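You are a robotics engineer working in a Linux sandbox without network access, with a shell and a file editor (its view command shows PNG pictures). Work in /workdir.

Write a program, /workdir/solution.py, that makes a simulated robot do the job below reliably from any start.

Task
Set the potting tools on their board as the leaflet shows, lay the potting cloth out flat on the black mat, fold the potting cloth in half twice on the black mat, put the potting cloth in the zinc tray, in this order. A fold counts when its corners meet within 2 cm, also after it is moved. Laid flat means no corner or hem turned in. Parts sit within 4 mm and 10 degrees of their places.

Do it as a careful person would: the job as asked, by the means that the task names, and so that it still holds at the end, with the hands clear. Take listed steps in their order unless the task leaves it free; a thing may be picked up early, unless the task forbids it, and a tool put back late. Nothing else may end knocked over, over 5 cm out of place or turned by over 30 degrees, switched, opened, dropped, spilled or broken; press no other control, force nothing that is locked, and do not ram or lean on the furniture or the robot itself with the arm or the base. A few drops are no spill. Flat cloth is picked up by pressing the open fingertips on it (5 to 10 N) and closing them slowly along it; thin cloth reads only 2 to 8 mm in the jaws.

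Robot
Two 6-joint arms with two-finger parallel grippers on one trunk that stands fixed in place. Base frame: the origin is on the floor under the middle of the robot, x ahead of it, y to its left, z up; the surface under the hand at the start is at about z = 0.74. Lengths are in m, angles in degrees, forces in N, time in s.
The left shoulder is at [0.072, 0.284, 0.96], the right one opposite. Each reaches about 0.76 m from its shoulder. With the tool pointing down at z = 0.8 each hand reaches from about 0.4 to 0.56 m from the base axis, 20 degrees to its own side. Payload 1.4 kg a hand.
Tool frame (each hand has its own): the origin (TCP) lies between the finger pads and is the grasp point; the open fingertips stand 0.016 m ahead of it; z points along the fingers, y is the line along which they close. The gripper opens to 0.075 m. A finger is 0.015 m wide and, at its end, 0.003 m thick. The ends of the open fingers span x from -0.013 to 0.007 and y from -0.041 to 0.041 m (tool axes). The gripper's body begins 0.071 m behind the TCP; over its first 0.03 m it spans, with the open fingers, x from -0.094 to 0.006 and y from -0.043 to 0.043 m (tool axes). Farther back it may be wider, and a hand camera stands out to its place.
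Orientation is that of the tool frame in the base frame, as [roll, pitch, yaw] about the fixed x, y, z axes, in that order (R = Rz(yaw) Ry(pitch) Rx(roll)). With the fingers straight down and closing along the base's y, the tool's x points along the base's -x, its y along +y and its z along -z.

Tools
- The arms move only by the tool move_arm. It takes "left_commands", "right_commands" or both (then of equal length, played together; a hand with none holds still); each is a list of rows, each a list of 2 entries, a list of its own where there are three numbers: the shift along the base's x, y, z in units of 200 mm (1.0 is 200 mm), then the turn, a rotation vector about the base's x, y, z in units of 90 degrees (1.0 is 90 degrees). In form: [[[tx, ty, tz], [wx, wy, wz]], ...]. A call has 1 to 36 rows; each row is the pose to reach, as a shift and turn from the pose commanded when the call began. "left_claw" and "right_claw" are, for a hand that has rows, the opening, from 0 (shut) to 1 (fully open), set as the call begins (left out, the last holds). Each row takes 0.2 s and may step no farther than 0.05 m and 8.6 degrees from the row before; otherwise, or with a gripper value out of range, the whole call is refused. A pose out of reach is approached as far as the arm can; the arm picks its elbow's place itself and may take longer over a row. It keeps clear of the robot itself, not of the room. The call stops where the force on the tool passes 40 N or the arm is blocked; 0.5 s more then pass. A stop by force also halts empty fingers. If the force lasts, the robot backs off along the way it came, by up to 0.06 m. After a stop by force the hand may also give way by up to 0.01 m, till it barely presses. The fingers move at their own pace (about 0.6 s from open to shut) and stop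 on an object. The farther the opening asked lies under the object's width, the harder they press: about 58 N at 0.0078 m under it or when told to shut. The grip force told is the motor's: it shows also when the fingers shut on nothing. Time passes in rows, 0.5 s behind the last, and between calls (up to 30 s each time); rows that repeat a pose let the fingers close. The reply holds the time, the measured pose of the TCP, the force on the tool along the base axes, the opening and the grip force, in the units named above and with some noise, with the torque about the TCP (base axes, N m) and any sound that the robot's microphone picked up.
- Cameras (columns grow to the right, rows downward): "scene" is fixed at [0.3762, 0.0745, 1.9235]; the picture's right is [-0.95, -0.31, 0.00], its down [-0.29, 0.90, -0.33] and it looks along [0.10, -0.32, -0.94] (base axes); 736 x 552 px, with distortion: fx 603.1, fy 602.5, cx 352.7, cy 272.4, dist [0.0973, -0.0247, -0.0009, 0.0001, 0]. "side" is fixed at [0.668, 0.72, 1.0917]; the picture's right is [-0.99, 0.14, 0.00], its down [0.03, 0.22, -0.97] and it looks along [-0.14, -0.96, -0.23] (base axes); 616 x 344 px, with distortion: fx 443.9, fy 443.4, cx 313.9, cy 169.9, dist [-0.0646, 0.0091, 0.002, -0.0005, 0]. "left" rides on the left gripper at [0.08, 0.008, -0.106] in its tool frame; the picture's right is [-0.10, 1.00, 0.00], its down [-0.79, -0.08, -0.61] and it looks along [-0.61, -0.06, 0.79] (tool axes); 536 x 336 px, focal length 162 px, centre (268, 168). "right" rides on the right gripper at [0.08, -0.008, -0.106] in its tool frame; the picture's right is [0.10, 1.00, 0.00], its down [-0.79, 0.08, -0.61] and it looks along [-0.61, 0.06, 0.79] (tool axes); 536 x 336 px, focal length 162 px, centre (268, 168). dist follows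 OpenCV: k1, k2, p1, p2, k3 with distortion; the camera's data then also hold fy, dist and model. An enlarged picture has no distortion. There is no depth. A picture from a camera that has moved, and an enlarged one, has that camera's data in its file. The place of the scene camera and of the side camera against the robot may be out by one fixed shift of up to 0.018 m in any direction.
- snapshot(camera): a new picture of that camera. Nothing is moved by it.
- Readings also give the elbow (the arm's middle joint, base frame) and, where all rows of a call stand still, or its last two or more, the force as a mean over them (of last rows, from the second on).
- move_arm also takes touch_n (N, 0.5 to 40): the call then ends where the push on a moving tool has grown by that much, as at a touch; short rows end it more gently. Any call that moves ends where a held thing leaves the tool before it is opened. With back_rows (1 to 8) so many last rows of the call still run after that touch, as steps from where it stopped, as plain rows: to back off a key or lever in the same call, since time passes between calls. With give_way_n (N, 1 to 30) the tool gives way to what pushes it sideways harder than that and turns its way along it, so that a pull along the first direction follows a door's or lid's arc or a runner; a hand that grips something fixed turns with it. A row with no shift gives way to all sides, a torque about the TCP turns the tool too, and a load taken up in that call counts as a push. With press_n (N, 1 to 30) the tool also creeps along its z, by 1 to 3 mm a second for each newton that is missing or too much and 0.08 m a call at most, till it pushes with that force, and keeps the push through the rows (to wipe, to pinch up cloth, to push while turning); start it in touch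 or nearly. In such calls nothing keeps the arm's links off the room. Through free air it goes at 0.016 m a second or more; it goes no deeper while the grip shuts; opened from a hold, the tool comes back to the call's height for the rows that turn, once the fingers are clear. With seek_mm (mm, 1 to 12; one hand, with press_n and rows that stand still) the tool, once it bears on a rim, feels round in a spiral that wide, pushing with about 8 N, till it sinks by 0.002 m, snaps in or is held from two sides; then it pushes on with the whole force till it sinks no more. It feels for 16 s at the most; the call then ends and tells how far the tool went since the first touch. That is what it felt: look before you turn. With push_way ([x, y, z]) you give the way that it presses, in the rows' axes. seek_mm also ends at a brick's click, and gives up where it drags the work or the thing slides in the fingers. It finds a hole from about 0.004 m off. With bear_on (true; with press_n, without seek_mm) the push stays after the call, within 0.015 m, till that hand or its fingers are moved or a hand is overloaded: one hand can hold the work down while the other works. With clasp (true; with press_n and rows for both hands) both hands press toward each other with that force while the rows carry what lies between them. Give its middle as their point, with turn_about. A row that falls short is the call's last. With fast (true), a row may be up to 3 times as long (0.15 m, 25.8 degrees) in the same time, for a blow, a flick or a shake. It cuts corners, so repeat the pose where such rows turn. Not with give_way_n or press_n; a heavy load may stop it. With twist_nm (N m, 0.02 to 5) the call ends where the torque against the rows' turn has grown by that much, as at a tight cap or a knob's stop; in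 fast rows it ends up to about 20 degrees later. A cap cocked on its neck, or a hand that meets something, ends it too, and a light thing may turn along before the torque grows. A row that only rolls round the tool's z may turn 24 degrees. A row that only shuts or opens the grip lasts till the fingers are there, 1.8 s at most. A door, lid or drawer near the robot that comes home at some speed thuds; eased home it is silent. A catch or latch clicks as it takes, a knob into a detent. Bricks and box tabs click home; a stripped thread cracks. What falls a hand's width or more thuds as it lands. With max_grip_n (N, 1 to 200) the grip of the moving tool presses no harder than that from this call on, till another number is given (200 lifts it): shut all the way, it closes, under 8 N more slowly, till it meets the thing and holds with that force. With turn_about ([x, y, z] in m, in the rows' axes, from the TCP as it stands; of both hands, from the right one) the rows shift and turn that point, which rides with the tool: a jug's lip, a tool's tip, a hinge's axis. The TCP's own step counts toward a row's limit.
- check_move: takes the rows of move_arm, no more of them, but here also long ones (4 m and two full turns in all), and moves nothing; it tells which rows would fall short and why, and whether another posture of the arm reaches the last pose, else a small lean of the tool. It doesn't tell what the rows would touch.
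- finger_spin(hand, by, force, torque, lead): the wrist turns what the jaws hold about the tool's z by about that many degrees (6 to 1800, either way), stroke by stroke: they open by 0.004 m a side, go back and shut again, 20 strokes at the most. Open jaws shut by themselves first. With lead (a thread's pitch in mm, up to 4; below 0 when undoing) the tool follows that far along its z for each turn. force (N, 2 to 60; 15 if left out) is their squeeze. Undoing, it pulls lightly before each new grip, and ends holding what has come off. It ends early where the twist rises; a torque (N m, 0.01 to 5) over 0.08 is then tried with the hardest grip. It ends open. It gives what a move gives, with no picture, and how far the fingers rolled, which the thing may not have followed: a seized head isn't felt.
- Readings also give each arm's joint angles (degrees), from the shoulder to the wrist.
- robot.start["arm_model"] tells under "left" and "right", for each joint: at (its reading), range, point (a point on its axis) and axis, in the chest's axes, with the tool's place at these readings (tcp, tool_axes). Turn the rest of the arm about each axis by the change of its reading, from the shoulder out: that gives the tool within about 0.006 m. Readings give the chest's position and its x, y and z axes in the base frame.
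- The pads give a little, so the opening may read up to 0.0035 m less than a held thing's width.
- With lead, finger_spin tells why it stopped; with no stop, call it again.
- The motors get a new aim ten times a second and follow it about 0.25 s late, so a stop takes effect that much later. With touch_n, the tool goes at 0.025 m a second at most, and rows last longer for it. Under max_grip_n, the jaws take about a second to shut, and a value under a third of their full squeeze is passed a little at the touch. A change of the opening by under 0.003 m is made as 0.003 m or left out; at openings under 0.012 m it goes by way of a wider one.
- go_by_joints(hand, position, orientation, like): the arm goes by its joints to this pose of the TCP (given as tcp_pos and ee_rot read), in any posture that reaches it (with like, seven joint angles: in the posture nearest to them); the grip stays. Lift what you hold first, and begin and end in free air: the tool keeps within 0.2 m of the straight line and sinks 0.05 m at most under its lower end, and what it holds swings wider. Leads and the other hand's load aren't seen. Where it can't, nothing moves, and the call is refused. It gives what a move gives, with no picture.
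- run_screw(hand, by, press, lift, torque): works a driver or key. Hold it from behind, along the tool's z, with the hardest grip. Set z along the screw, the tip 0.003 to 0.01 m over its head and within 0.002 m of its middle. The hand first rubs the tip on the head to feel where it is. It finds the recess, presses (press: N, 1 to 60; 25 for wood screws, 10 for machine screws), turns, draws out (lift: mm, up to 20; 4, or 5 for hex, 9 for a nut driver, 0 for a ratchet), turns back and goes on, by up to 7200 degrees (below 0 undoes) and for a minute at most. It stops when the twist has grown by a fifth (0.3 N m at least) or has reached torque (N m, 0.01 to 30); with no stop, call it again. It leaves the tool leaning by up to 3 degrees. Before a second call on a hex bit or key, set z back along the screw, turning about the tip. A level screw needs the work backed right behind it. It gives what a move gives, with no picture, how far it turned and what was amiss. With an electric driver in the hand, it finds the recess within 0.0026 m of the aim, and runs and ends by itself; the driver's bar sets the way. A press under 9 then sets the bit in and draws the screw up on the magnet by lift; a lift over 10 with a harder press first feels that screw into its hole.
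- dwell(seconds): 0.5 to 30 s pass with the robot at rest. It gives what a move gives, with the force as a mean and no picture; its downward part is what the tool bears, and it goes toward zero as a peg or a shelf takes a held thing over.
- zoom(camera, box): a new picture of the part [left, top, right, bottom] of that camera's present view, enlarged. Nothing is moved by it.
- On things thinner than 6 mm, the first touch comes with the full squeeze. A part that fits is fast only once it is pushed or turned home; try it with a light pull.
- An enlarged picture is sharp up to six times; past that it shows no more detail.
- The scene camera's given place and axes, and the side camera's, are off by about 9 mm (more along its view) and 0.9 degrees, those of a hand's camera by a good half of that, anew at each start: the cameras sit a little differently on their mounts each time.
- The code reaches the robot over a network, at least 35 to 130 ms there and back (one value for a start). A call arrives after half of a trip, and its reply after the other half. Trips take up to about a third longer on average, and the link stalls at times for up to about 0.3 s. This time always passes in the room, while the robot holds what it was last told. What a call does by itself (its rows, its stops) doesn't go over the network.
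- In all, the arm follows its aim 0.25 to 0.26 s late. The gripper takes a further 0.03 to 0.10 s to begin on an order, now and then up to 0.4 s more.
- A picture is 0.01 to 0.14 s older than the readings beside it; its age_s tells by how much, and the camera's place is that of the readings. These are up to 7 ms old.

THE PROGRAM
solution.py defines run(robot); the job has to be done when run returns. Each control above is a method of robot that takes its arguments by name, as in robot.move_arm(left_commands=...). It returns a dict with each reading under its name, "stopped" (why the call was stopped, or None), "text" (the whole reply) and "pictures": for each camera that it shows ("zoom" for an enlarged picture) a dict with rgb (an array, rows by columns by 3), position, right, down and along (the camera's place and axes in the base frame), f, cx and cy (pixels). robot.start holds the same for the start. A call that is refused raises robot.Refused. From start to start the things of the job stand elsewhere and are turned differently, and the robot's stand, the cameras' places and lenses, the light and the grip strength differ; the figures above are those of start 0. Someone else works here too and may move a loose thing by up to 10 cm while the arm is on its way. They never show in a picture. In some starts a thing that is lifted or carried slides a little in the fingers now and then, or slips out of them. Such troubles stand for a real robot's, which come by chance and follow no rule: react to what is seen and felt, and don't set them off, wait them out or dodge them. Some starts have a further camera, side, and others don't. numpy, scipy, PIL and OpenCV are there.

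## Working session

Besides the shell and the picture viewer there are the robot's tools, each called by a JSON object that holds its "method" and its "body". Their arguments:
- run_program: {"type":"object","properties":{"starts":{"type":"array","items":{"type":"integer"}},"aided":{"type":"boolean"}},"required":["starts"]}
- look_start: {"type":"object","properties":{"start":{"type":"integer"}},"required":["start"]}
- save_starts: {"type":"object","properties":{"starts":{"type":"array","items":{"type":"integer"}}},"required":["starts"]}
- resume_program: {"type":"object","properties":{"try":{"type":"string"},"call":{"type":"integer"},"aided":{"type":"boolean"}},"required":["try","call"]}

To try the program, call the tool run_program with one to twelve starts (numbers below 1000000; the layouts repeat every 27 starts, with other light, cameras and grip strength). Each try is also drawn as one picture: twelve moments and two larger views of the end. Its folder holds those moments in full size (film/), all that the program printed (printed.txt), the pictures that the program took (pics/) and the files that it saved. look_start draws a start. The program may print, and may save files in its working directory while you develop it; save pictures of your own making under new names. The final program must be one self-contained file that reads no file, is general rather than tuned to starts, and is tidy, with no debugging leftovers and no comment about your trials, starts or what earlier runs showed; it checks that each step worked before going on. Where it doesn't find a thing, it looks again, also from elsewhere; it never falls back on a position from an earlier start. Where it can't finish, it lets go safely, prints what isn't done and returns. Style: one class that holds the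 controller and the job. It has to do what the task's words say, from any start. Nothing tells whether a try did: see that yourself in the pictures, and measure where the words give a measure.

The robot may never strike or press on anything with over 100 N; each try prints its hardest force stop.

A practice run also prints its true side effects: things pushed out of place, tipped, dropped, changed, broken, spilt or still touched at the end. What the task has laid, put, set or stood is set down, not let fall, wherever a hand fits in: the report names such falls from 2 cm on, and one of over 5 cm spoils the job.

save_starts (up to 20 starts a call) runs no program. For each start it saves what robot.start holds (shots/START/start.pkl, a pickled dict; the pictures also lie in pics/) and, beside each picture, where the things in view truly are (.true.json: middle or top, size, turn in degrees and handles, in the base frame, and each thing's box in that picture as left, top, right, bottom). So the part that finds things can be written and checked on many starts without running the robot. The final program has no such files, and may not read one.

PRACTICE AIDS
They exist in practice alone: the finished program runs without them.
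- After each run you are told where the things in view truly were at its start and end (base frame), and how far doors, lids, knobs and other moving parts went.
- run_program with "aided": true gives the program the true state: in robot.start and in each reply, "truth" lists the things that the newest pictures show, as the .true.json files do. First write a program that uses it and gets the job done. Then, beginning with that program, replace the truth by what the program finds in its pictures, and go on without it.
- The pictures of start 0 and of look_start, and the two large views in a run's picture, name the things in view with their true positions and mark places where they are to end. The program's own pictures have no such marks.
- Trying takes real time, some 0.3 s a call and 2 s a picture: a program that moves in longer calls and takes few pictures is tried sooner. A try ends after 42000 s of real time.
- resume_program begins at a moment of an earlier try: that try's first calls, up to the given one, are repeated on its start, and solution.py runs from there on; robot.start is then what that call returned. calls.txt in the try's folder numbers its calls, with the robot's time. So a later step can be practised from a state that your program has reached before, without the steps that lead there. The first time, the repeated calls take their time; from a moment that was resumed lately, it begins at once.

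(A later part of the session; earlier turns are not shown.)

```bash
cd /workdir && cp -r src tmp/src_ctx18 && cat > tmp/e.py <<'EOF'
exec(open('ed.py').read())
sub('src/e_cloth_vision.py','''def inset_point(view''','''def rolled_side(view, state, trailing):
    """The side of an outspread cloth whose hem is rolled under, or None. The side that trailed as it was laid is the least likely one."""
    spots, hems, plain = edge_spots(view), np.zeros(4), np.zeros(4)
    for k, (a, b) in enumerate(zip(state.corners, np.roll(state.corners, -1, 0))):
        hems[k] = spots.hem[cKDTree(spots.edge).query(a + np.outer(np.linspace(0.1, 0.9, 25), b - a))[1]].mean()
        plain[k] = hems[k] + sum(c.own for c in view.corners if min(norm(c.tip - a), norm(c.tip - b)) < 0.02) / 4 - across(unit(b - a)) @ trailing / 2
    k = int(state.short.argmax())
    k = min((k - 1) % 4, (k + 1) % 4, key=lambda side: plain[side])
    return k if state.short.max() > (0.012 if hems[k] < 0.8 else 0.027) else None


def inset_point(view''')
sub('src/p_cloth.py','''        steps = [(-length - drag - 0.015, length + 0.035), (-length - drag, length - 0.02), (-length + 0.02, length - 0.04),
                 (-0.03, 0.035), (0.015, 0.028), (0.0, 0.005)]''','''        steps = [(-length - drag - 0.015, length + 0.035), (-length - drag + 0.125, length - 0.04), (-0.09, 0.12),
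                 (-0.025, 0.04), (0.012, 0.03), (0.0, 0.005)]''')
sub('src/p_cloth.py','''    def smooth(self, view):
        """Strokes the cloth outward at its corners until it lies square on the mat; gives the last view and whether it does."""
        worn, least = np.zeros(4), []
        for _ in range(14):
            state = squareness(view)
            goal = self.best_square(state.corners)
            order = np.argsort([heading(turn(-heading(self.mat[:, 0]) * UP)[:2, :2] @ (c - state.middle)) for c in state.corners])
''','''    def unroll(self, state, side):
        """Draws the cloth away from the side whose hem is rolled under, so that the mat turns it out; tells whether a hand could."""
        a, b, shorts = state.corners[side - 2], state.corners[side - 1], np.maximum(state.short[[side - 3, side - 1]], 0.006)
        ground, out, run = self.ground_costs(), across(unit(a - b)), min(0.045 + 1.1 * shorts.max(), 0.135)
        edge = a + (b - a) * (0.2 + 0.6 * shorts[1] / shorts.sum())
        ways = sorted((direction(heading(out) + off) for off in (0.0, 0.25, -0.25)),
                      key=lambda way: self.footprint_costs(ground, (a + b) / 2 - HALF_SIDE * out + run * way, out, (HALF_SIDE,) * 2) - 3 * way @ out)
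        strokes = [(edge - inset * out, part * run * way) for part in (1.0, 0.75) for inset in (0.035, 0.06, 0.09, 0.12) for way in ways]
        return any(map_value(ground, ground.room, point + by) > 0.035 and self.draw_cloth(point, by, gap=0.06) for point, by in strokes)

    def draw_corner(self, state, goal, worn):
        """Strokes the corner outward that most needs it, and has been least worn by strokes; gives the wear after that."""
        order = np.argsort([heading(turn(-heading(self.mat[:, 0]) * UP)[:2, :2] @ (c - state.middle)) for c in state.corners])
        out = np.array([unit(c - goal.mean(0)) for c in goal])
        hidden = np.maximum(state.missing, np.maximum(state.notches, np.roll(state.notches, 1)))
        short = np.maximum(state.short, 0)
        need = (np.roll(hidden, 2) + 0.5 * hidden + 0.4 * np.maximum(state.slack, 0) + 0.3 * (short + np.roll(short, 1))
                + 0.5 * ((goal - state.corners) * out).sum(1))
        for k in np.argsort(-(need + 0.01) * 0.45 ** worn[np.argsort(order)]):
            by = goal[k] - state.corners[k] + out[k] * min(0.008 + 1.5 * hidden[k - 2], 0.05)
            outward = float(np.clip(by @ out[k], 0.016, 0.08))
            by = outward * out[k] + np.clip(by @ across(out[k]), -outward, outward) * across(out[k])
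            point = state.corners[k] - out[k] * (0.036 + state.missing[k])
            if (state.missing[k] < 0.008 or k == state.missing.argmin()) and self.draw_cloth(point, by):
                return 0.7 * worn + (order == k)
        return worn

    def smooth(self, view, trailing):
        """Strokes the cloth outward until it lies square on the mat; gives the last view and whether it does."""
        worn, least, pulls = np.zeros(4), [], 0
        for _ in range(14):
            state = squareness(view)
            goal, side = self.best_square(state.corners), rolled_side(view, state, trailing)
''')
between('src/p_cloth.py','''            if view.share < 0.8 or (len(least)''','''            view = self.cloth_in_sight()
            if view is None:
                break
        return view, view is not''','''            if view.share < 0.78 or (len(least) > 5 and least[-1] > least[-6] - 0.002):
                break
            if side is None:
                worn = self.draw_corner(state, goal, worn)
            elif pulls < 3 and self.unroll(state, side):
                pulls += 1
            else:
                break
''')
sub('src/p_cloth.py',"view.share > 0.83 and squareness(view).flaw < 0.075:\n                view, flat = self.smooth(view)","view.share > 0.8 and squareness(view).flaw < 0.09:\n                view, flat = self.smooth(view, trailing)")
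sub('src/p_cloth.py','int(self.reading["clock"])), None, 0, 0.0, []','int(self.reading["clock"])), np.zeros(2), 0, 0.0, []')
sub('src/p_cloth.py','stalled < 5 or view.share > 0.9)','stalled < 5 or view.share > 0.68)')
sub('src/p_cloth.py','trailing = self.spread_once(view, grips) if grips else None','trailing = self.spread_once(view, grips) if grips else trailing')
sub('src/p_cloth.py','return laid and -laid.way','return -laid.way if laid else np.zeros(2)')
sub('src/p_cloth.py','liking += 0 if trailing is None else np.clip','liking += np.clip')
EOF
cat ed.py; python tmp/e.py; sed -n '/def smooth/,$p' src/p_cloth.py
```

```text
def sub(f,a,b,n=1):
    s=open('/workdir/'+f).read();assert s.count(a)>=1 and (n==0 or s.count(a)==n),(f,s.count(a),a[:60]);open('/workdir/'+f,'w').write(s.replace(a,b))
def between(f,a,b,new):
    s=open('/workdir/'+f).read();i=s.index(a);k=len(s) if b is None else s.index(b,i);open('/workdir/'+f,'w').write(s[:i]+new+s[k:])
    def smooth(self, view, trailing):
        """Strokes the cloth outward until it lies square on the mat; gives the last view and whether it does."""
        worn, least, pulls = np.zeros(4), [], 0
        for _ in range(14):
            state = squareness(view)
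            goal, side = self.best_square(state.corners), rolled_side(view, state, trailing)
            astray = np.linalg.norm(goal - state.corners, axis=1).max()
            dev_smooth(self, view, state, astray)  # DEV
            least.append(min(least[-1:] + [max(state.flaw, 0.4 * astray)]))
            if least[-1] < FLAT_FLAW and max(state.flaw, 0.4 * astray) < FLAT_FLAW:
                return view, True
            if view.share < 0.78 or (len(least) > 5 and least[-1] > least[-6] - 0.002):
                break
            if side is None:
                worn = self.draw_corner(state, goal, worn)
            elif pulls < 3 and self.unroll(state, side):
                pulls += 1
            else:
                break
            view = self.cloth_in_sight()
            if view is None:
                break
        return view, view is not None and squareness(view).flaw < 1.4 * FLAT_FLAW

    def lay_flat(self):
        """Lays the cloth out until it lies flat on the mat; gives the view of it, or None."""
        rng, trailing, stalled, widest, self.heap = np.random.default_rng(int(self.reading["clock"])), np.zeros(2), 0, 0.0, []
        for _ in range(14):
            view = self.cloth_in_sight()
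            if view is not None and view.share > 0.8 and squareness(view).flaw < 0.09:
                view, flat = self.smooth(view, trailing)
                if flat:
                    return view
            if view is None:
                continue
            stalled, widest = (0, view.share) if view.share > widest + 0.04 or stalled == 5 else (stalled + 1, widest)
            grips = self.choose_grips(view, trailing, rng, 0.03 + 0.07 * stalled, stalled < 5 or view.share > 0.68)
            dev_round(self, view, grips)  # DEV
            trailing = self.spread_once(view, grips) if grips else trailing
        return None
```

```bash
cd /workdir && python - <<'EOF'
from tr import *
o=[]
for i in range(27):
    t=truth(i);t=t if isinstance(t,dict) else {x['name']:x for x in t};m=t['black mat'];o.append('%d:(%.2f,%.2f,%d)'%(i,m['top'][0],m['top'][1],m['yaw']))
print(' '.join(o))
EOF
grep -n "def table_frame" -A8 src/*.py
```

```text
src/g_arms.py:241:    def table_frame(self):
src/g_arms.py-242-        """The mat's pose turned so that its x points from the robot toward the back of the table."""
src/g_arms.py-243-        across = unit(self.board[:2, 3] - self.tray[:2, 3])
src/g_arms.py-244-        yaw = heading(self.mat[:, 0])
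src/g_arms.py-245-        yaw += round(wrap(heading(across) - math.pi / 2 - yaw) / (math.pi / 2)) * math.pi / 2
src/g_arms.py-246-        return flat_pose(*self.mat[:3, 3], yaw)
src/g_arms.py-247-
src/g_arms.py-248-    def fit_arms(self, sightings, tips):
src/g_arms.py-249-        """Fits both arms' errors and the place of the surveyed table to the hand cameras' poses and fingertip pixels."""Traceback (most recent call last):
  File "<stdin>", line 4, in <module>
KeyError: 'black mat'
```

```bash
cd /workdir && python - <<'EOF'
from tr import *
o=[]
for i in range(27):
    t=truth(i);t=t if isinstance(t,dict) else {x['name']:x for x in t};m=t.get('black mat');o.append('%d:(%.2f,%.2f,%d)'%(i,m['top'][0],m['top'][1],m['yaw']) if m else '%d:-'%i)
print(' '.join(o))
EOF
```

```text
0:(0.38,-0.31,-135) 1:(0.44,0.10,-90) 2:(0.39,0.15,-90) 3:(0.39,0.15,-90) 4:(0.54,0.10,-90) 5:(0.39,0.05,-90) 6:(0.38,0.31,-45) 7:(0.49,0.15,-90) 8:(0.38,0.24,-45) 9:(0.49,0.15,-90) 10:- 11:(0.44,0.10,-90) 12:(0.44,0.10,-90) 13:(0.44,0.00,-90) 14:(0.49,-0.05,-90) 15:(0.49,0.15,-90) 16:(0.39,-0.05,-90) 17:(0.49,-0.05,-90) 18:(0.39,0.15,-90) 19:(0.49,0.05,-90) 20:(0.39,-0.05,-90) 21:(0.44,0.20,-90) 22:(0.49,0.05,-90) 23:(0.44,0.10,-90) 24:(0.39,0.15,-90) 25:(0.39,0.25,-90) 26:(0.49,0.00,-90)
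```

```bash
cd /workdir && cat > tmp/e.py <<'EOF'
exec(open('ed.py').read())
sub('src/p_cloth.py','''        strokes = [(edge - inset * out, part * run * way) for part in (1.0, 0.75) for inset in (0.035, 0.06, 0.09, 0.12) for way in ways]
''','''        strokes = [(edge - inset * out, part * run * way) for part in (1.0, 0.75) for inset in (0.035, 0.06, 0.09, 0.12) for way in ways
                   if map_value(ground, ground.front, edge + part * run * way) > -0.045]
''')
sub('src/p_cloth.py','room=room.reshape(121, 121))','room=room.reshape(121, 121), front=front.reshape(121, 121))')
sub('src/p_cloth.py','''        ground, aim = self.ground_costs(), self.mat[:2, 3] if central else [self.mat[0, 3] - 0.02, 0.0]
        behind, widths = np.array(outline).T''','''        ground, (behind, widths) = self.ground_costs(), np.array(outline).T''')
sub('src/p_cloth.py','''            common = (map_value''','''            aim = self.mat[:2, 3] + 0.055 * m if central else [self.mat[0, 3] - 0.02, 0.0]
            common = (map_value''')
sub('src/p_cloth.py','outline = [(-0.045, width / 2 + 0.02), (length','outline = [(-0.02, width / 2 + 0.02), (length')
EOF
python tmp/e.py; cat > t94.py <<'EOF'
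from vl import *
import glob
exec(open('exp/clib.py').read())
for st,n,w in[(24,3,170),(21,5,0),(21,19,180),(17,6,180),(17,20,0),(18,13,180),(21,11,0),(24,11,170),(17,24,0),(17,10,180)]:
    d='runs/055_start%d/'%st;j=job(glob.glob(d+'ck_*')[0]);j.heap=[];v=vload(glob.glob(d+'v_%03d*'%n)[0]);s=squareness(v);k=rolled_side(v,s,-direction(np.radians(w)))
    j.stroke=lambda h,T,by,gap,swing:print('   ',h,apply(T,FINGERTIP).round(3),by.round(3),'lean %d'%np.degrees(np.arccos(-T[2,2])))
    t=time.time();print(st,n,np.round(s.short*1e3),k,k is not None and (s.corners[k]+s.corners[k-3]).round(2)/2);print('   ',k is not None and j.unroll(s,k),'%.1f'%(time.time()-t))
EOF
sed -i '1a import time' t94.py; python t94.py
```

```text
24 3 [72. -5. 39.  2.] 3 [0.225 0.16 ]
    left [0.505 0.09  0.742] [ 0.123 -0.017] lean 31
    True 0.1
21 5 [60.  2. 61.  6.] 1 [0.65 0.17]
    left [0.37  0.16  0.742] [-0.112 -0.001] lean 0
    True 0.1
21 19 [60. -4. 69. 10.] 3 [0.255 0.19 ]
    left [0.531 0.209 0.742] [0.121 0.002] lean 27
    True 0.1
17 6 [73.  1. 46. -1.] 3 [ 0.28  -0.045]
    right [ 0.561 -0.061  0.742] [ 0.123 -0.025] lean 40
    True 0.1
17 20 [47.  3. 69. -4.] 1 [ 0.67 -0.05]
    right [ 0.389 -0.024  0.742] [-0.121  0.002] lean 0
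    True 0.1
18 13 [63.  5. 45. -4.] 3 [0.225 0.125]
    left [0.511 0.096 0.742] [ 0.114 -0.005] lean 27
    True 0.1
21 11 [41. -2. 28.  1.] 1 [0.61  0.205]
    left [0.326 0.197 0.742] [-0.09   0.008] lean 0
    True 0.1
24 11 [38. -5. 10. -4.] 3 [0.235 0.145]
    left [0.553 0.08  0.742] [ 0.087 -0.   ] lean 31
    True 0.1
17 24 [-3.  4. 18. -2.] 1 [ 0.635 -0.08 ]
    right [ 0.323 -0.033  0.742] [-0.064 -0.001] lean 0
    True 0.1
17 10 [37. -3. 53. -4.] 3 [ 0.27 -0.08]
    right [ 0.562 -0.028  0.742] [ 0.103 -0.014] lean 39
    True 0.1
```

```bash
cd /workdir && ./mk.sh clib ilib plib p3 && python names.py solution.py
```

```text
unknown self: set() unused methods: {'perform', '__init__'}
```

{"method": "run_program", "body": {"starts": [17,18,21,24], "aided": true}}

```text
start 17: the program ran to its end; ended at 1032 s after 567 calls; force stops 0; side effects: none; picture: runs/059_start17/film.png
truly, at the start (base frame, m): tool board middle [0.461, 0.298, 0.751], turned -112.0 degrees; red mini spade middle [0.61, -0.527, 0.753], turned 103.0 degrees; yellow mini rake middle [0.453, -0.564, 0.754], turned 103.0 degrees; blue mini brush middle [0.663, -0.517, 0.753], turned 103.0 degrees; purple mini dibber middle [0.505, -0.552, 0.753], turned 103.0 degrees; white mini fork middle [0.558, -0.538, 0.753], turned 103.0 degrees; squeeze bottle middle [0.565, -0.403, 0.807], turned 13.0 degrees; air blower middle [0.637, -0.387, 0.8], turned 13.0 degrees; sealed powder tub middle [0.493, -0.42, 0.767], turned 13.0 degrees; twine spool middle [0.421, -0.436, 0.769], turned 13.0 degrees; potting cloth middle [0.507, -0.035, 0.765], its own corners [[0.425, 0.06, 0.743], [0.491, -0.026, 0.743], [0.563, -0.165, 0.743], [0.447, 0.042, 0.751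]], 19% lying open; black mat top [0.486, -0.05, 0.742], turned -90.0 degrees; kit tray top [0.548, -0.494, 0.744], turned 13.0 degrees; zinc tray middle [0.548, -0.494, 0.748], turned 13.0 degrees
truly, at the end (base frame, m): tool board middle [0.47, 0.311, 0.751], turned -114.0 degrees; red mini spade middle [0.61, -0.527, 0.753], turned 103.0 degrees; yellow mini rake middle [0.453, -0.564, 0.754], turned 103.0 degrees; blue mini brush middle [0.663, -0.517, 0.753], turned 103.0 degrees; purple mini dibber middle [0.505, -0.552, 0.753], turned 103.0 degrees; white mini fork middle [0.558, -0.538, 0.753], turned 103.0 degrees; squeeze bottle middle [0.565, -0.403, 0.807], turned 13.0 degrees; air blower middle [0.637, -0.387, 0.8], turned 13.0 degrees; sealed powder tub middle [0.493, -0.42, 0.767], turned 13.0 degrees; twine spool middle [0.421, -0.436, 0.769], turned 13.0 degrees; potting cloth middle [0.405, -0.031, 0.746], its own corners [[0.401, 0.1, 0.746], [0.401, 0.095, 0.743], [0.371, 0.08, 0.744], [0.381, 0.089, 0.745]], 28% lying open; black mat top [0.486, -0.05, 0.742], turned -90.0 degrees; kit tray top [0.548, -0.494, 0.744], turned 13.0 degrees

start 18: the program ran to its end; ended at 1002 s after 562 calls; force stops 0; side effects: potting cloth is still touched; picture: runs/059_start18/film.png
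truly, at the start (base frame, m): tool board middle [0.394, 0.494, 0.75], turned 87.0 degrees; red mini spade middle [0.426, -0.37, 0.753], turned 89.0 degrees; yellow mini rake middle [0.264, -0.369, 0.754], turned 89.0 degrees; blue mini brush middle [0.48, -0.372, 0.753], turned 89.0 degrees; purple mini dibber middle [0.318, -0.37, 0.753], turned 89.0 degrees; white mini fork middle [0.372, -0.369, 0.753], turned 89.0 degrees; squeeze bottle middle [0.411, -0.239, 0.807], turned -1.0 degrees; air blower middle [0.484, -0.24, 0.8], turned -1.0 degrees; sealed powder tub middle [0.337, -0.238, 0.767], turned -1.0 degrees; twine spool middle [0.263, -0.237, 0.769], turned -1.0 degrees; potting cloth middle [0.454, 0.105, 0.769], its own corners [[0.371, 0.161, 0.763], [0.446, 0.096, 0.743], [0.565, 0.02, 0.743], [0.392, 0.13, 0.783]], 17% lying open; black mat top [0.386, 0.15, 0.742], turned -90.0 degrees; kit tray top [0.373, -0.324, 0.744], turned -1.0 degrees; zinc tray middle [0.373, -0.324, 0.748], turned -1.0 degrees
truly, at the end (base frame, m): tool board middle [0.394, 0.494, 0.75], turned 87.0 degrees; red mini spade middle [0.426, -0.37, 0.753], turned 89.0 degrees; yellow mini rake middle [0.264, -0.369, 0.754], turned 89.0 degrees; blue mini brush middle [0.48, -0.372, 0.753], turned 89.0 degrees; purple mini dibber middle [0.318, -0.37, 0.753], turned 89.0 degrees; white mini fork middle [0.372, -0.369, 0.753], turned 89.0 degrees; squeeze bottle middle [0.411, -0.239, 0.807], turned -1.0 degrees; air blower middle [0.484, -0.24, 0.8], turned -1.0 degrees; sealed powder tub middle [0.337, -0.238, 0.767], turned -1.0 degrees; twine spool middle [0.263, -0.237, 0.769], turned -1.0 degrees; potting cloth middle [0.481, 0.125, 0.746], its own corners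 [[0.662, -0.049, 0.741], [0.591, 0.308, 0.753], [0.278, 0.294, 0.748], [0.39, -0.028, 0.743]], 89% lying open; black mat top [0.386, 0.15, 0.742], turned -90.0 degrees; kit tray top [0.373, -0.324, 0.744], turned -1.0 degrees; leaflet middle [0.725, 0.518, 0.873], turned -89.0 degrees; zinc tray middle [0.373, -0.324, 0.748], turned -1.0 degrees

start 21: the program ran to its end; ended at 1001 s after 544 calls; force stops 0; side effects: none; picture: runs/059_start21/film.png
truly, at the start (base frame, m): tool board middle [0.483, 0.59, 0.751], turned -177.0 degrees; red mini spade middle [0.523, -0.248, 0.753], turned 90.0 degrees; yellow mini rake middle [0.361, -0.25, 0.754], turned 90.0 degrees; blue mini brush middle [0.577, -0.25, 0.753], turned 90.0 degrees; purple mini dibber middle [0.415, -0.25, 0.753], turned 90.0 degrees; white mini fork middle [0.469, -0.248, 0.753], turned 90.0 degrees; squeeze bottle middle [0.505, -0.118, 0.807], turned 0.0 degrees; air blower middle [0.579, -0.117, 0.8], turned 0.0 degrees; sealed powder tub middle [0.431, -0.118, 0.767], turned 0.0 degrees; twine spool middle [0.357, -0.119, 0.769], turned 0.0 degrees; potting cloth middle [0.398, 0.185, 0.767], its own corners [[0.29, 0.256, 0.743], [0.379, 0.18, 0.743], [0.498, 0.078, 0.743], [0.345, 0.243, 0.762]], 19% lying open; black mat top [0.436, 0.2, 0.742], turned -90.0 degrees; kit tray top [0.468, -0.203, 0.744], turned 0.0 degrees; zinc tray middle [0.468, -0.203, 0.748], turned 0.0 degrees
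truly, at the end (base frame, m): tool board middle [0.483, 0.59, 0.751], turned -177.0 degrees; red mini spade middle [0.523, -0.248, 0.753], turned 90.0 degrees; yellow mini rake middle [0.361, -0.25, 0.754], turned 90.0 degrees; blue mini brush middle [0.577, -0.25, 0.753], turned 90.0 degrees; purple mini dibber middle [0.415, -0.25, 0.753], turned 90.0 degrees; white mini fork middle [0.469, -0.248, 0.753], turned 90.0 degrees; squeeze bottle middle [0.505, -0.118, 0.807], turned 0.0 degrees; air blower middle [0.579, -0.117, 0.8], turned 0.0 degrees; sealed powder tub middle [0.431, -0.118, 0.767], turned 0.0 degrees; twine spool middle [0.357, -0.119, 0.769], turned 0.0 degrees; potting cloth middle [0.289, 0.196, 0.749], its own corners [[0.249, 0.366, 0.746], [0.336, 0.193, 0.751], [0.302, 0.005, 0.774], [0.484, 0.238, 0.752]], 52% lying open; black mat top [0.436, 0.2, 0.742], turned -90.0 degrees; kit tray top [0.468, -0.203, 0.744], turned 0.0 degrees; leaflet middle [0.764, 0.547, 0.873], turned -85.0 degrees

start 24: the program ran to its end; ended at 764 s after 448 calls; force stops 0; side effects: none; picture: runs/059_start24/film.png
truly, at the start (base frame, m): tool board middle [0.358, 0.545, 0.751], turned -22.0 degrees; red mini spade middle [0.493, -0.239, 0.753], turned -174.0 degrees; yellow mini rake middle [0.51, -0.4, 0.754], turned -174.0 degrees; blue mini brush middle [0.49, -0.185, 0.753], turned -174.0 degrees; purple mini dibber middle [0.505, -0.347, 0.753], turned -174.0 degrees; white mini fork middle [0.498, -0.293, 0.753], turned -174.0 degrees; squeeze bottle middle [0.365, -0.269, 0.807], turned 96.0 degrees; air blower middle [0.358, -0.195, 0.8], turned 96.0 degrees; sealed powder tub middle [0.372, -0.343, 0.767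], turned 96.0 degrees; twine spool middle [0.38, -0.416, 0.769], turned 96.0 degrees; potting cloth middle [0.471, 0.133, 0.773], its own corners [[0.371, 0.185, 0.749], [0.467, 0.125, 0.743], [0.583, 0.063, 0.743], [0.389, 0.17, 0.781]], 16% lying open; black mat top [0.386, 0.15, 0.742], turned -90.0 degrees; kit tray top [0.453, -0.297, 0.744], turned 96.0 degrees; zinc tray middle [0.453, -0.297, 0.748], turned 96.0 degrees
truly, at the end (base frame, m): tool board middle [0.367, 0.559, 0.751], turned -24.0 degrees; red mini spade middle [0.493, -0.239, 0.753], turned -174.0 degrees; yellow mini rake middle [0.51, -0.4, 0.754], turned -174.0 degrees; blue mini brush middle [0.49, -0.185, 0.753], turned -174.0 degrees; purple mini dibber middle [0.505, -0.347, 0.753], turned -174.0 degrees; white mini fork middle [0.498, -0.293, 0.753], turned -174.0 degrees; squeeze bottle middle [0.365, -0.269, 0.807], turned 96.0 degrees; air blower middle [0.358, -0.195, 0.8], turned 96.0 degrees; sealed powder tub middle [0.372, -0.343, 0.767], turned 96.0 degrees; twine spool middle [0.38, -0.416, 0.769], turned 96.0 degrees; potting cloth middle [0.388, 0.129, 0.747], its own corners [[0.377, 0.241, 0.743], [0.393, 0.254, 0.743], [0.399, 0.255, 0.743], [0.379, 0.254, 0.743]], 27% lying open; black mat top [0.386, 0.15, 0.742], turned -90.0 degrees; kit tray top [0.453, -0.297, 0.744], turned 96.0 degrees
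```

```bash
cd /workdir; python seq.py runs/059_start*; python t92.py runs/059_start*
```

```text
059_start17  [begin 116]|.19(0.0,0.0)s18|.55(0.9,0.9)s37|.52(1.0,1.0)s19|.67(1.0,1.0)s40|.52(1.0,1.0)s36|.75(1.0,1.0)s33~81~23~20~11~4 [flat 600] [fold1 645] [strip 763] [strip 833] [strip 929] [fold2 981]
059_start18  [begin 82]|.17(0.0,1.0)s34|.51(1.0,1.0)s16|.60(1.0,1.0)s36|.58(1.0,1.0)s35|.76(1.0,1.0)s31|.34(1.0,0.6)s21|.28(1.0,1.0)s22|.44(1.0,1.0)s16|.48(1.0,1.0)s41|.46(1.0)|.35(1.0,1.0)s40|.51(1.0,1.0)s29~86~33~40~36~43~42|.95(1.0,1.0)
059_start21  [begin 91]|.18(0.0,0.7)s33|.47(1.0,1.0)s18|.67(1.0,1.0)s22~57~69~83~51|.91(1.0,1.0)s35~66~38~32~85|.80(1.0,1.0)s33~82~51~87|.80(1.0,1.0)s36|.60(1.0,1.0)s34~84~81~135|.74(1.0,1.0)s39|.46(1.0)|.35(1.0,1.0)s36|.51(1.0,0.5)
059_start24  [begin 108]|.15(0.5,0.0)s17|.32(1.0,0.6)s15|.42(1.0,1.0)s20|.63(1.0,1.0)s29~47~31~19~15~8~11~5~6 [flat 558] [fold1 606] [strip 663] [fold2 719]
17 002_round (-179.0, '0.07', '0.32') flip pinch [45, 28] share 0.52 trail hem 0.78 tuck [22, 0] short [130  63 -37 199]
17 005_round (1.0, '0.07', '0.32')      pinch [114, 54] share 0.75 trail hem 0.91 tuck [72, -2] short [ 6 11  2 16]
17 006_smooth (-179.0, '0.07', '0.33')      pinch [53, 59] share 0.84 trail hem 1.00 tuck [4, 1] short [ 4 33 21 81]
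18 001_round (-1.0, '0.035', '0.32')      pinch [55, 31] share 0.51 trail hem 0.95 tuck [0, 85] short [ 29 214  16  67]
18 003_round (-1.0, '0.035', '0.32')      pinch [33, 128] share 0.58 trail hem 0.85 tuck [0, 52] short [ -2 166   2 126]
18 004_round (169.0, '0.07', '0.32')      pinch [35, 49] share 0.76 trail hem 1.00 tuck [-1, 1] short [  3  34  -5 151]
21 001_round (-180.0, '0.07', '0.33')      pinch [63, 34] share 0.47 trail hem 0.52 tuck [-10, 115] short [248  90 -51  79]
21 008_smooth (-180.0, '0.07', '0.32')      pinch [52, 59] share 0.83 trail hem 0.97 tuck [2, 22] short [-2 58 10 66]
21 013_smooth (-180.0, '0.07', '0.33')      pinch [52, 59] share 0.83 trail hem 1.00 tuck [2, 1] short [-3 61  5 82]
21 018_round (-180.0, '0.07', '0.32')      pinch [113, 46] share 0.60 trail hem 1.00 tuck [1, 0] short [  1 206   1 104]
21 019_smooth (-10.0, '0.07', '0.33')      pinch [33, 54] share 0.81 trail hem 0.29 tuck [20, 16] short [-7 84 13 60]
21 025_round (-180.0, '0.07', '0.32')      pinch [76, 14] share 0.51 trail hem 0.98 tuck [22, 5] short [ 37  75  26 229]
```

```bash
cd /workdir && python t85.py 7 225 runs/059_start21/v_00[2-9]* runs/059_start21/v_01* runs/059_start21/v_02[0-2]*; cp tmp/m.png tmp/m1.png; python t85.py 7 225 runs/059_start18/v_00* runs/059_start18/v_01[0-7]* runs/059_start17/v_00[345]*;  grep -v "board share\|tray moved\|moved \|corner dist" runs/059_start21/dev.txt | sed -n '/002_round/,/022_round/p' | cut -c1-150
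```

```text
ROUND 002_round share 0.67 {'left': '1.0', 'right': '1.0'} open 0.67 tshort [79, 132, 281, 104] z [1, 1, 1, 1] t 234 n 133
   pinch left lean 0 0.0025 [[0, 0, 2], [0, -1, 0], [-3, -1, 1]]
   pinch right lean 12 0.0026 [[-3, 0, 4], [-1, 0, 1], [-1, 3, 2]]
   stretch 0.203 -> 0.263 0.224 0.0025 0.0025
   flip -0.133 -1
   lay way 160 cost 0.18 14.9 drag 0.07 len 0.39 [array([0.303, 0.341]), array([0.236, 0.153])]
SMOOTH 003_smooth share 0.816 flaw 57 astray 130 [30, 11, 12, 3] [5, 3, 16, 18] [21, 57, 7, 55] [59, 39] open 0.82 tshort [64, 67, 93, 78] z [1, 9, 1,
   stroke left [71. 81.  0.] 0 [[-2, -1, 1], [-3, -1, 1], [42, 50, 4]]
SMOOTH 004_smooth share 0.796 flaw 69 astray 132 [26, 3, 14, 4] [2, 2, 10, 14] [29, 69, 2, 59] [57, 53] open 0.79 tshort [76, 70, 102, 64] z [1, 9, 1,
   stroke left [-77. -94.   0.] 0 [[-2, 1, 3], [-2, 1, 2], [-80, -95, 3]]
SMOOTH 005_smooth share 0.840 flaw 83 astray 193 [83, 37, 40, 3] [51, 19, 9, 69] [38, 24, 3, -11] [11, 29] open 0.87 tshort [36, 62, 110, 92] z [1, 3,
   stroke left [ 85. -18.   0.] 0 [[-1, 0, 4], [-1, 0, 3], [92, -20, 2]]
SMOOTH 006_smooth share 0.909 flaw 51 astray 170 [22, 5, 51, 3] [3, 30, 23, 9] [-5, 49, -1, 11] [0, 38] open 0.91 tshort [25, 75, 132, 18] z [1, 4, 3,
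   pair score 6.05 worth 2.0 1.0 hold 3.6 len 0.331 dir 71 cost 0.0 fetch [0, 0]
ROUND 007_round share 0.91 {'left': '1.0', 'right': '1.0'} open 0.91 tshort [25, 75, 132, 18] z [1, 4, 3, -8] t 376 n 207
   pinch left lean 0 0.0024 [[-2, 0, 3], [-3, -1, 2], [4, 0, 2]]
   pinch right lean 0 0.0022 [[-2, -3, 2], [-2, -3, 1], [-3, -3, 1]]
   stretch 0.307 -> 0.397 0.357 0.0023 0.0022
   flip -0.127 -1
   lay way -180 cost 0.01 9.1 drag 0.07 len 0.32 [array([0.251, 0.367]), array([0.253, 0.034])]
SMOOTH 008_smooth share 0.831 flaw 66 astray 82 [6, 1, 20, 1] [0, 2, 2, 10] [66, -2, 58, 10] [46, 44] open 0.84 tshort [55, 75, 19, 100] z [-1, 1, 5, 
   stroke left [117.   2.   0.] 0 [[1, -1, 3], [0, -1, 2], [124, 2, 1]]
SMOOTH 009_smooth share 0.954 flaw 38 astray 63 [14, 2, 20, 3] [1, 3, 2, 10] [38, -3, -1, 8] [25, 6] open 0.96 tshort [43, 27, 18, 44] z [1, 1, 4, 1] 
   stroke left [87.  3.  0.] 0 [[0, -2, 4], [1, -1, 3], [92, -7, -1]]
SMOOTH 010_smooth share 0.950 flaw 32 astray 131 [30, 1, 4, 3] [14, 2, 2, 16] [4, 3, 32, 10] [26, 8] open 0.95 tshort [49, 49, 14, 26] z [1, -1, 1, 1]
   stroke left [79. 17.  0.] 0 [[2, 0, 3], [1, 0, 2], [87, 16, -1]]
SMOOTH 011_smooth share 0.799 flaw 85 astray 188 [16, 22, 34, 3] [14, 28, 7, 12] [18, 2, 85, 23] [74, 18] open 0.80 tshort [45, 142, 13, 24] z [1, -1,
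   pair score 6.22 worth 1.9 1.3 hold 3.7 len 0.328 dir 91 cost 1.3 fetch [0, 0]
ROUND 012_round share 0.80 {'left': '1.0', 'right': '1.0'} open 0.80 tshort [45, 142, 13, 24] z [1, -1, 3, 1] t 513 n 278
   pinch left lean 0 0.0026 [[1, 0, 2], [0, -1, 0], [-3, -1, 0]]
   pinch right lean 20 0.0024 [[0, 0, 4], [-1, -1, 1], [2, 0, 3]]
   stretch 0.306 -> 0.366 0.339 0.0026 0.0024
   flip -0.107 -1
   lay way -180 cost 0.01 8.7 drag 0.07 len 0.33 [array([0.26 , 0.362]), array([0.262, 0.039])]
SMOOTH 013_smooth share 0.826 flaw 82 astray 74 [3, 2, 3, 6] [4, 0, 3, 8] [82, -3, 61, 5] [58, 39] open 0.84 tshort [37, 82, 0, 123] z [1, 1, 4, 8] t 
   stroke left [135.   2.   0.] 0 [[0, -1, 4], [2, -1, 3], [141, -1, 1]]
SMOOTH 014_smooth share 0.884 flaw 51 astray 95 [6, 1, 5, 4] [0, 0, 5, 3] [47, -2, 51, 12] [37, 37] open 0.90 tshort [45, 34, -1, 52] z [1, -1, 3, 1] 
   stroke left [98. 28.  0.] 0 [[1, -1, 4], [0, -1, 2], [105, 27, 1]]
SMOOTH 015_smooth share 0.796 flaw 87 astray 214 [6, 8, 87, 7] [1, 70, 58, 6] [44, 10, 52, 8] [46, 33] open 0.80 tshort [44, 121, 25, 51] z [1, -1, 2,
   pair score 3.14 worth 1.0 1.4 hold 2.3 len 0.343 dir 77 cost 1.3 fetch [0, 53]
ROUND 016_round share 0.80 {'left': '1.0', 'right': '1.0'} open 0.80 tshort [44, 121, 25, 51] z [1, -1, 2, 1] t 625 n 337
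   stroke left [-41. -34.   0.] 0 [[1, 0, 3], [1, 0, 2], [-28, -33, 4]]
   fetched 017_round
   pinch left lean 0 0.0024 [[-1, -1, 1], [-2, -2, -1], [0, -2, -1]]
   pinch right lean 8 0.0023 [[-2, 1, 3], [-2, 0, 1], [3, 2, 3]]
   stretch 0.311 -> 0.401 0.369 0.0024 0.0022
   flip -0.072 -1
   lay way -180 cost 0.01 9.6 drag 0.07 len 0.32 [array([0.252, 0.376]), array([0.255, 0.025])]
   pair score 8.06 worth 2.0 1.9 hold 3.6 len 0.342 dir 106 cost 0.2 fetch [0, 0]
ROUND 018_round share 0.60 {'left': '1.0', 'right': '1.0'} open 0.61 tshort [15, 314, 4, 176] z [1, 1, 2, 15] t 714 n 382
   pinch left lean 0 0.0026 [[-3, -1, 3], [-4, -1, 2], [0, 1, 2]]
   pinch right lean 16 0.0023 [[1, 2, 3], [0, 1, 2], [2, 3, 2]]
   stretch 0.319 -> 0.379 0.343 0.0026 0.0024
   flip 0.058 1
   lay way -10 cost 0.05 8.2 drag 0.07 len 0.33 [array([0.66 , 0.323]), array([0.607, 0.006])]
SMOOTH 019_smooth share 0.808 flaw 84 astray 122 [3, 1, 2, 4] [3, 2, 4, 1] [84, 13, 60, -7] [43, 58] open 0.80 tshort [3, 107, 28, 78] z [1, 5, 1, 3] 
   stroke left [-133.   21.    0.] 0 [[0, 0, 3], [0, 1, 3], [-127, 21, 5]]
SMOOTH 020_smooth share 0.864 flaw 81 astray 80 [41, 1, 1, 3] [6, 2, 0, 31] [11, 7, 81, -1] [24, 46] open 0.86 tshort [39, 149, 10, 77] z [1, 1, 6, 12
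   stroke left [-110.   76.    0.] 0 [[-3, 0, 2], [-3, 0, 2], [-101, 80, 4]]
SMOOTH 021_smooth share 0.739 flaw 135 astray 180 [2, 3, 9, 37] [4, 1, 15, 22] [135, 16, 40, -14] [100, 24] open 0.79 tshort [56, 154, 27, 103] z [3, 
   pair score 4.15 worth 1.3 2.0 hold 0.9 len 0.382 dir 116 cost 0.4 fetch [0, 0]
ROUND 022_round share 0.74 {'left': '1.0', 'right': '1.0'} open 0.79 tshort [56, 154, 27, 103] z [3, 1, 6, -105] t 826 n 446
```

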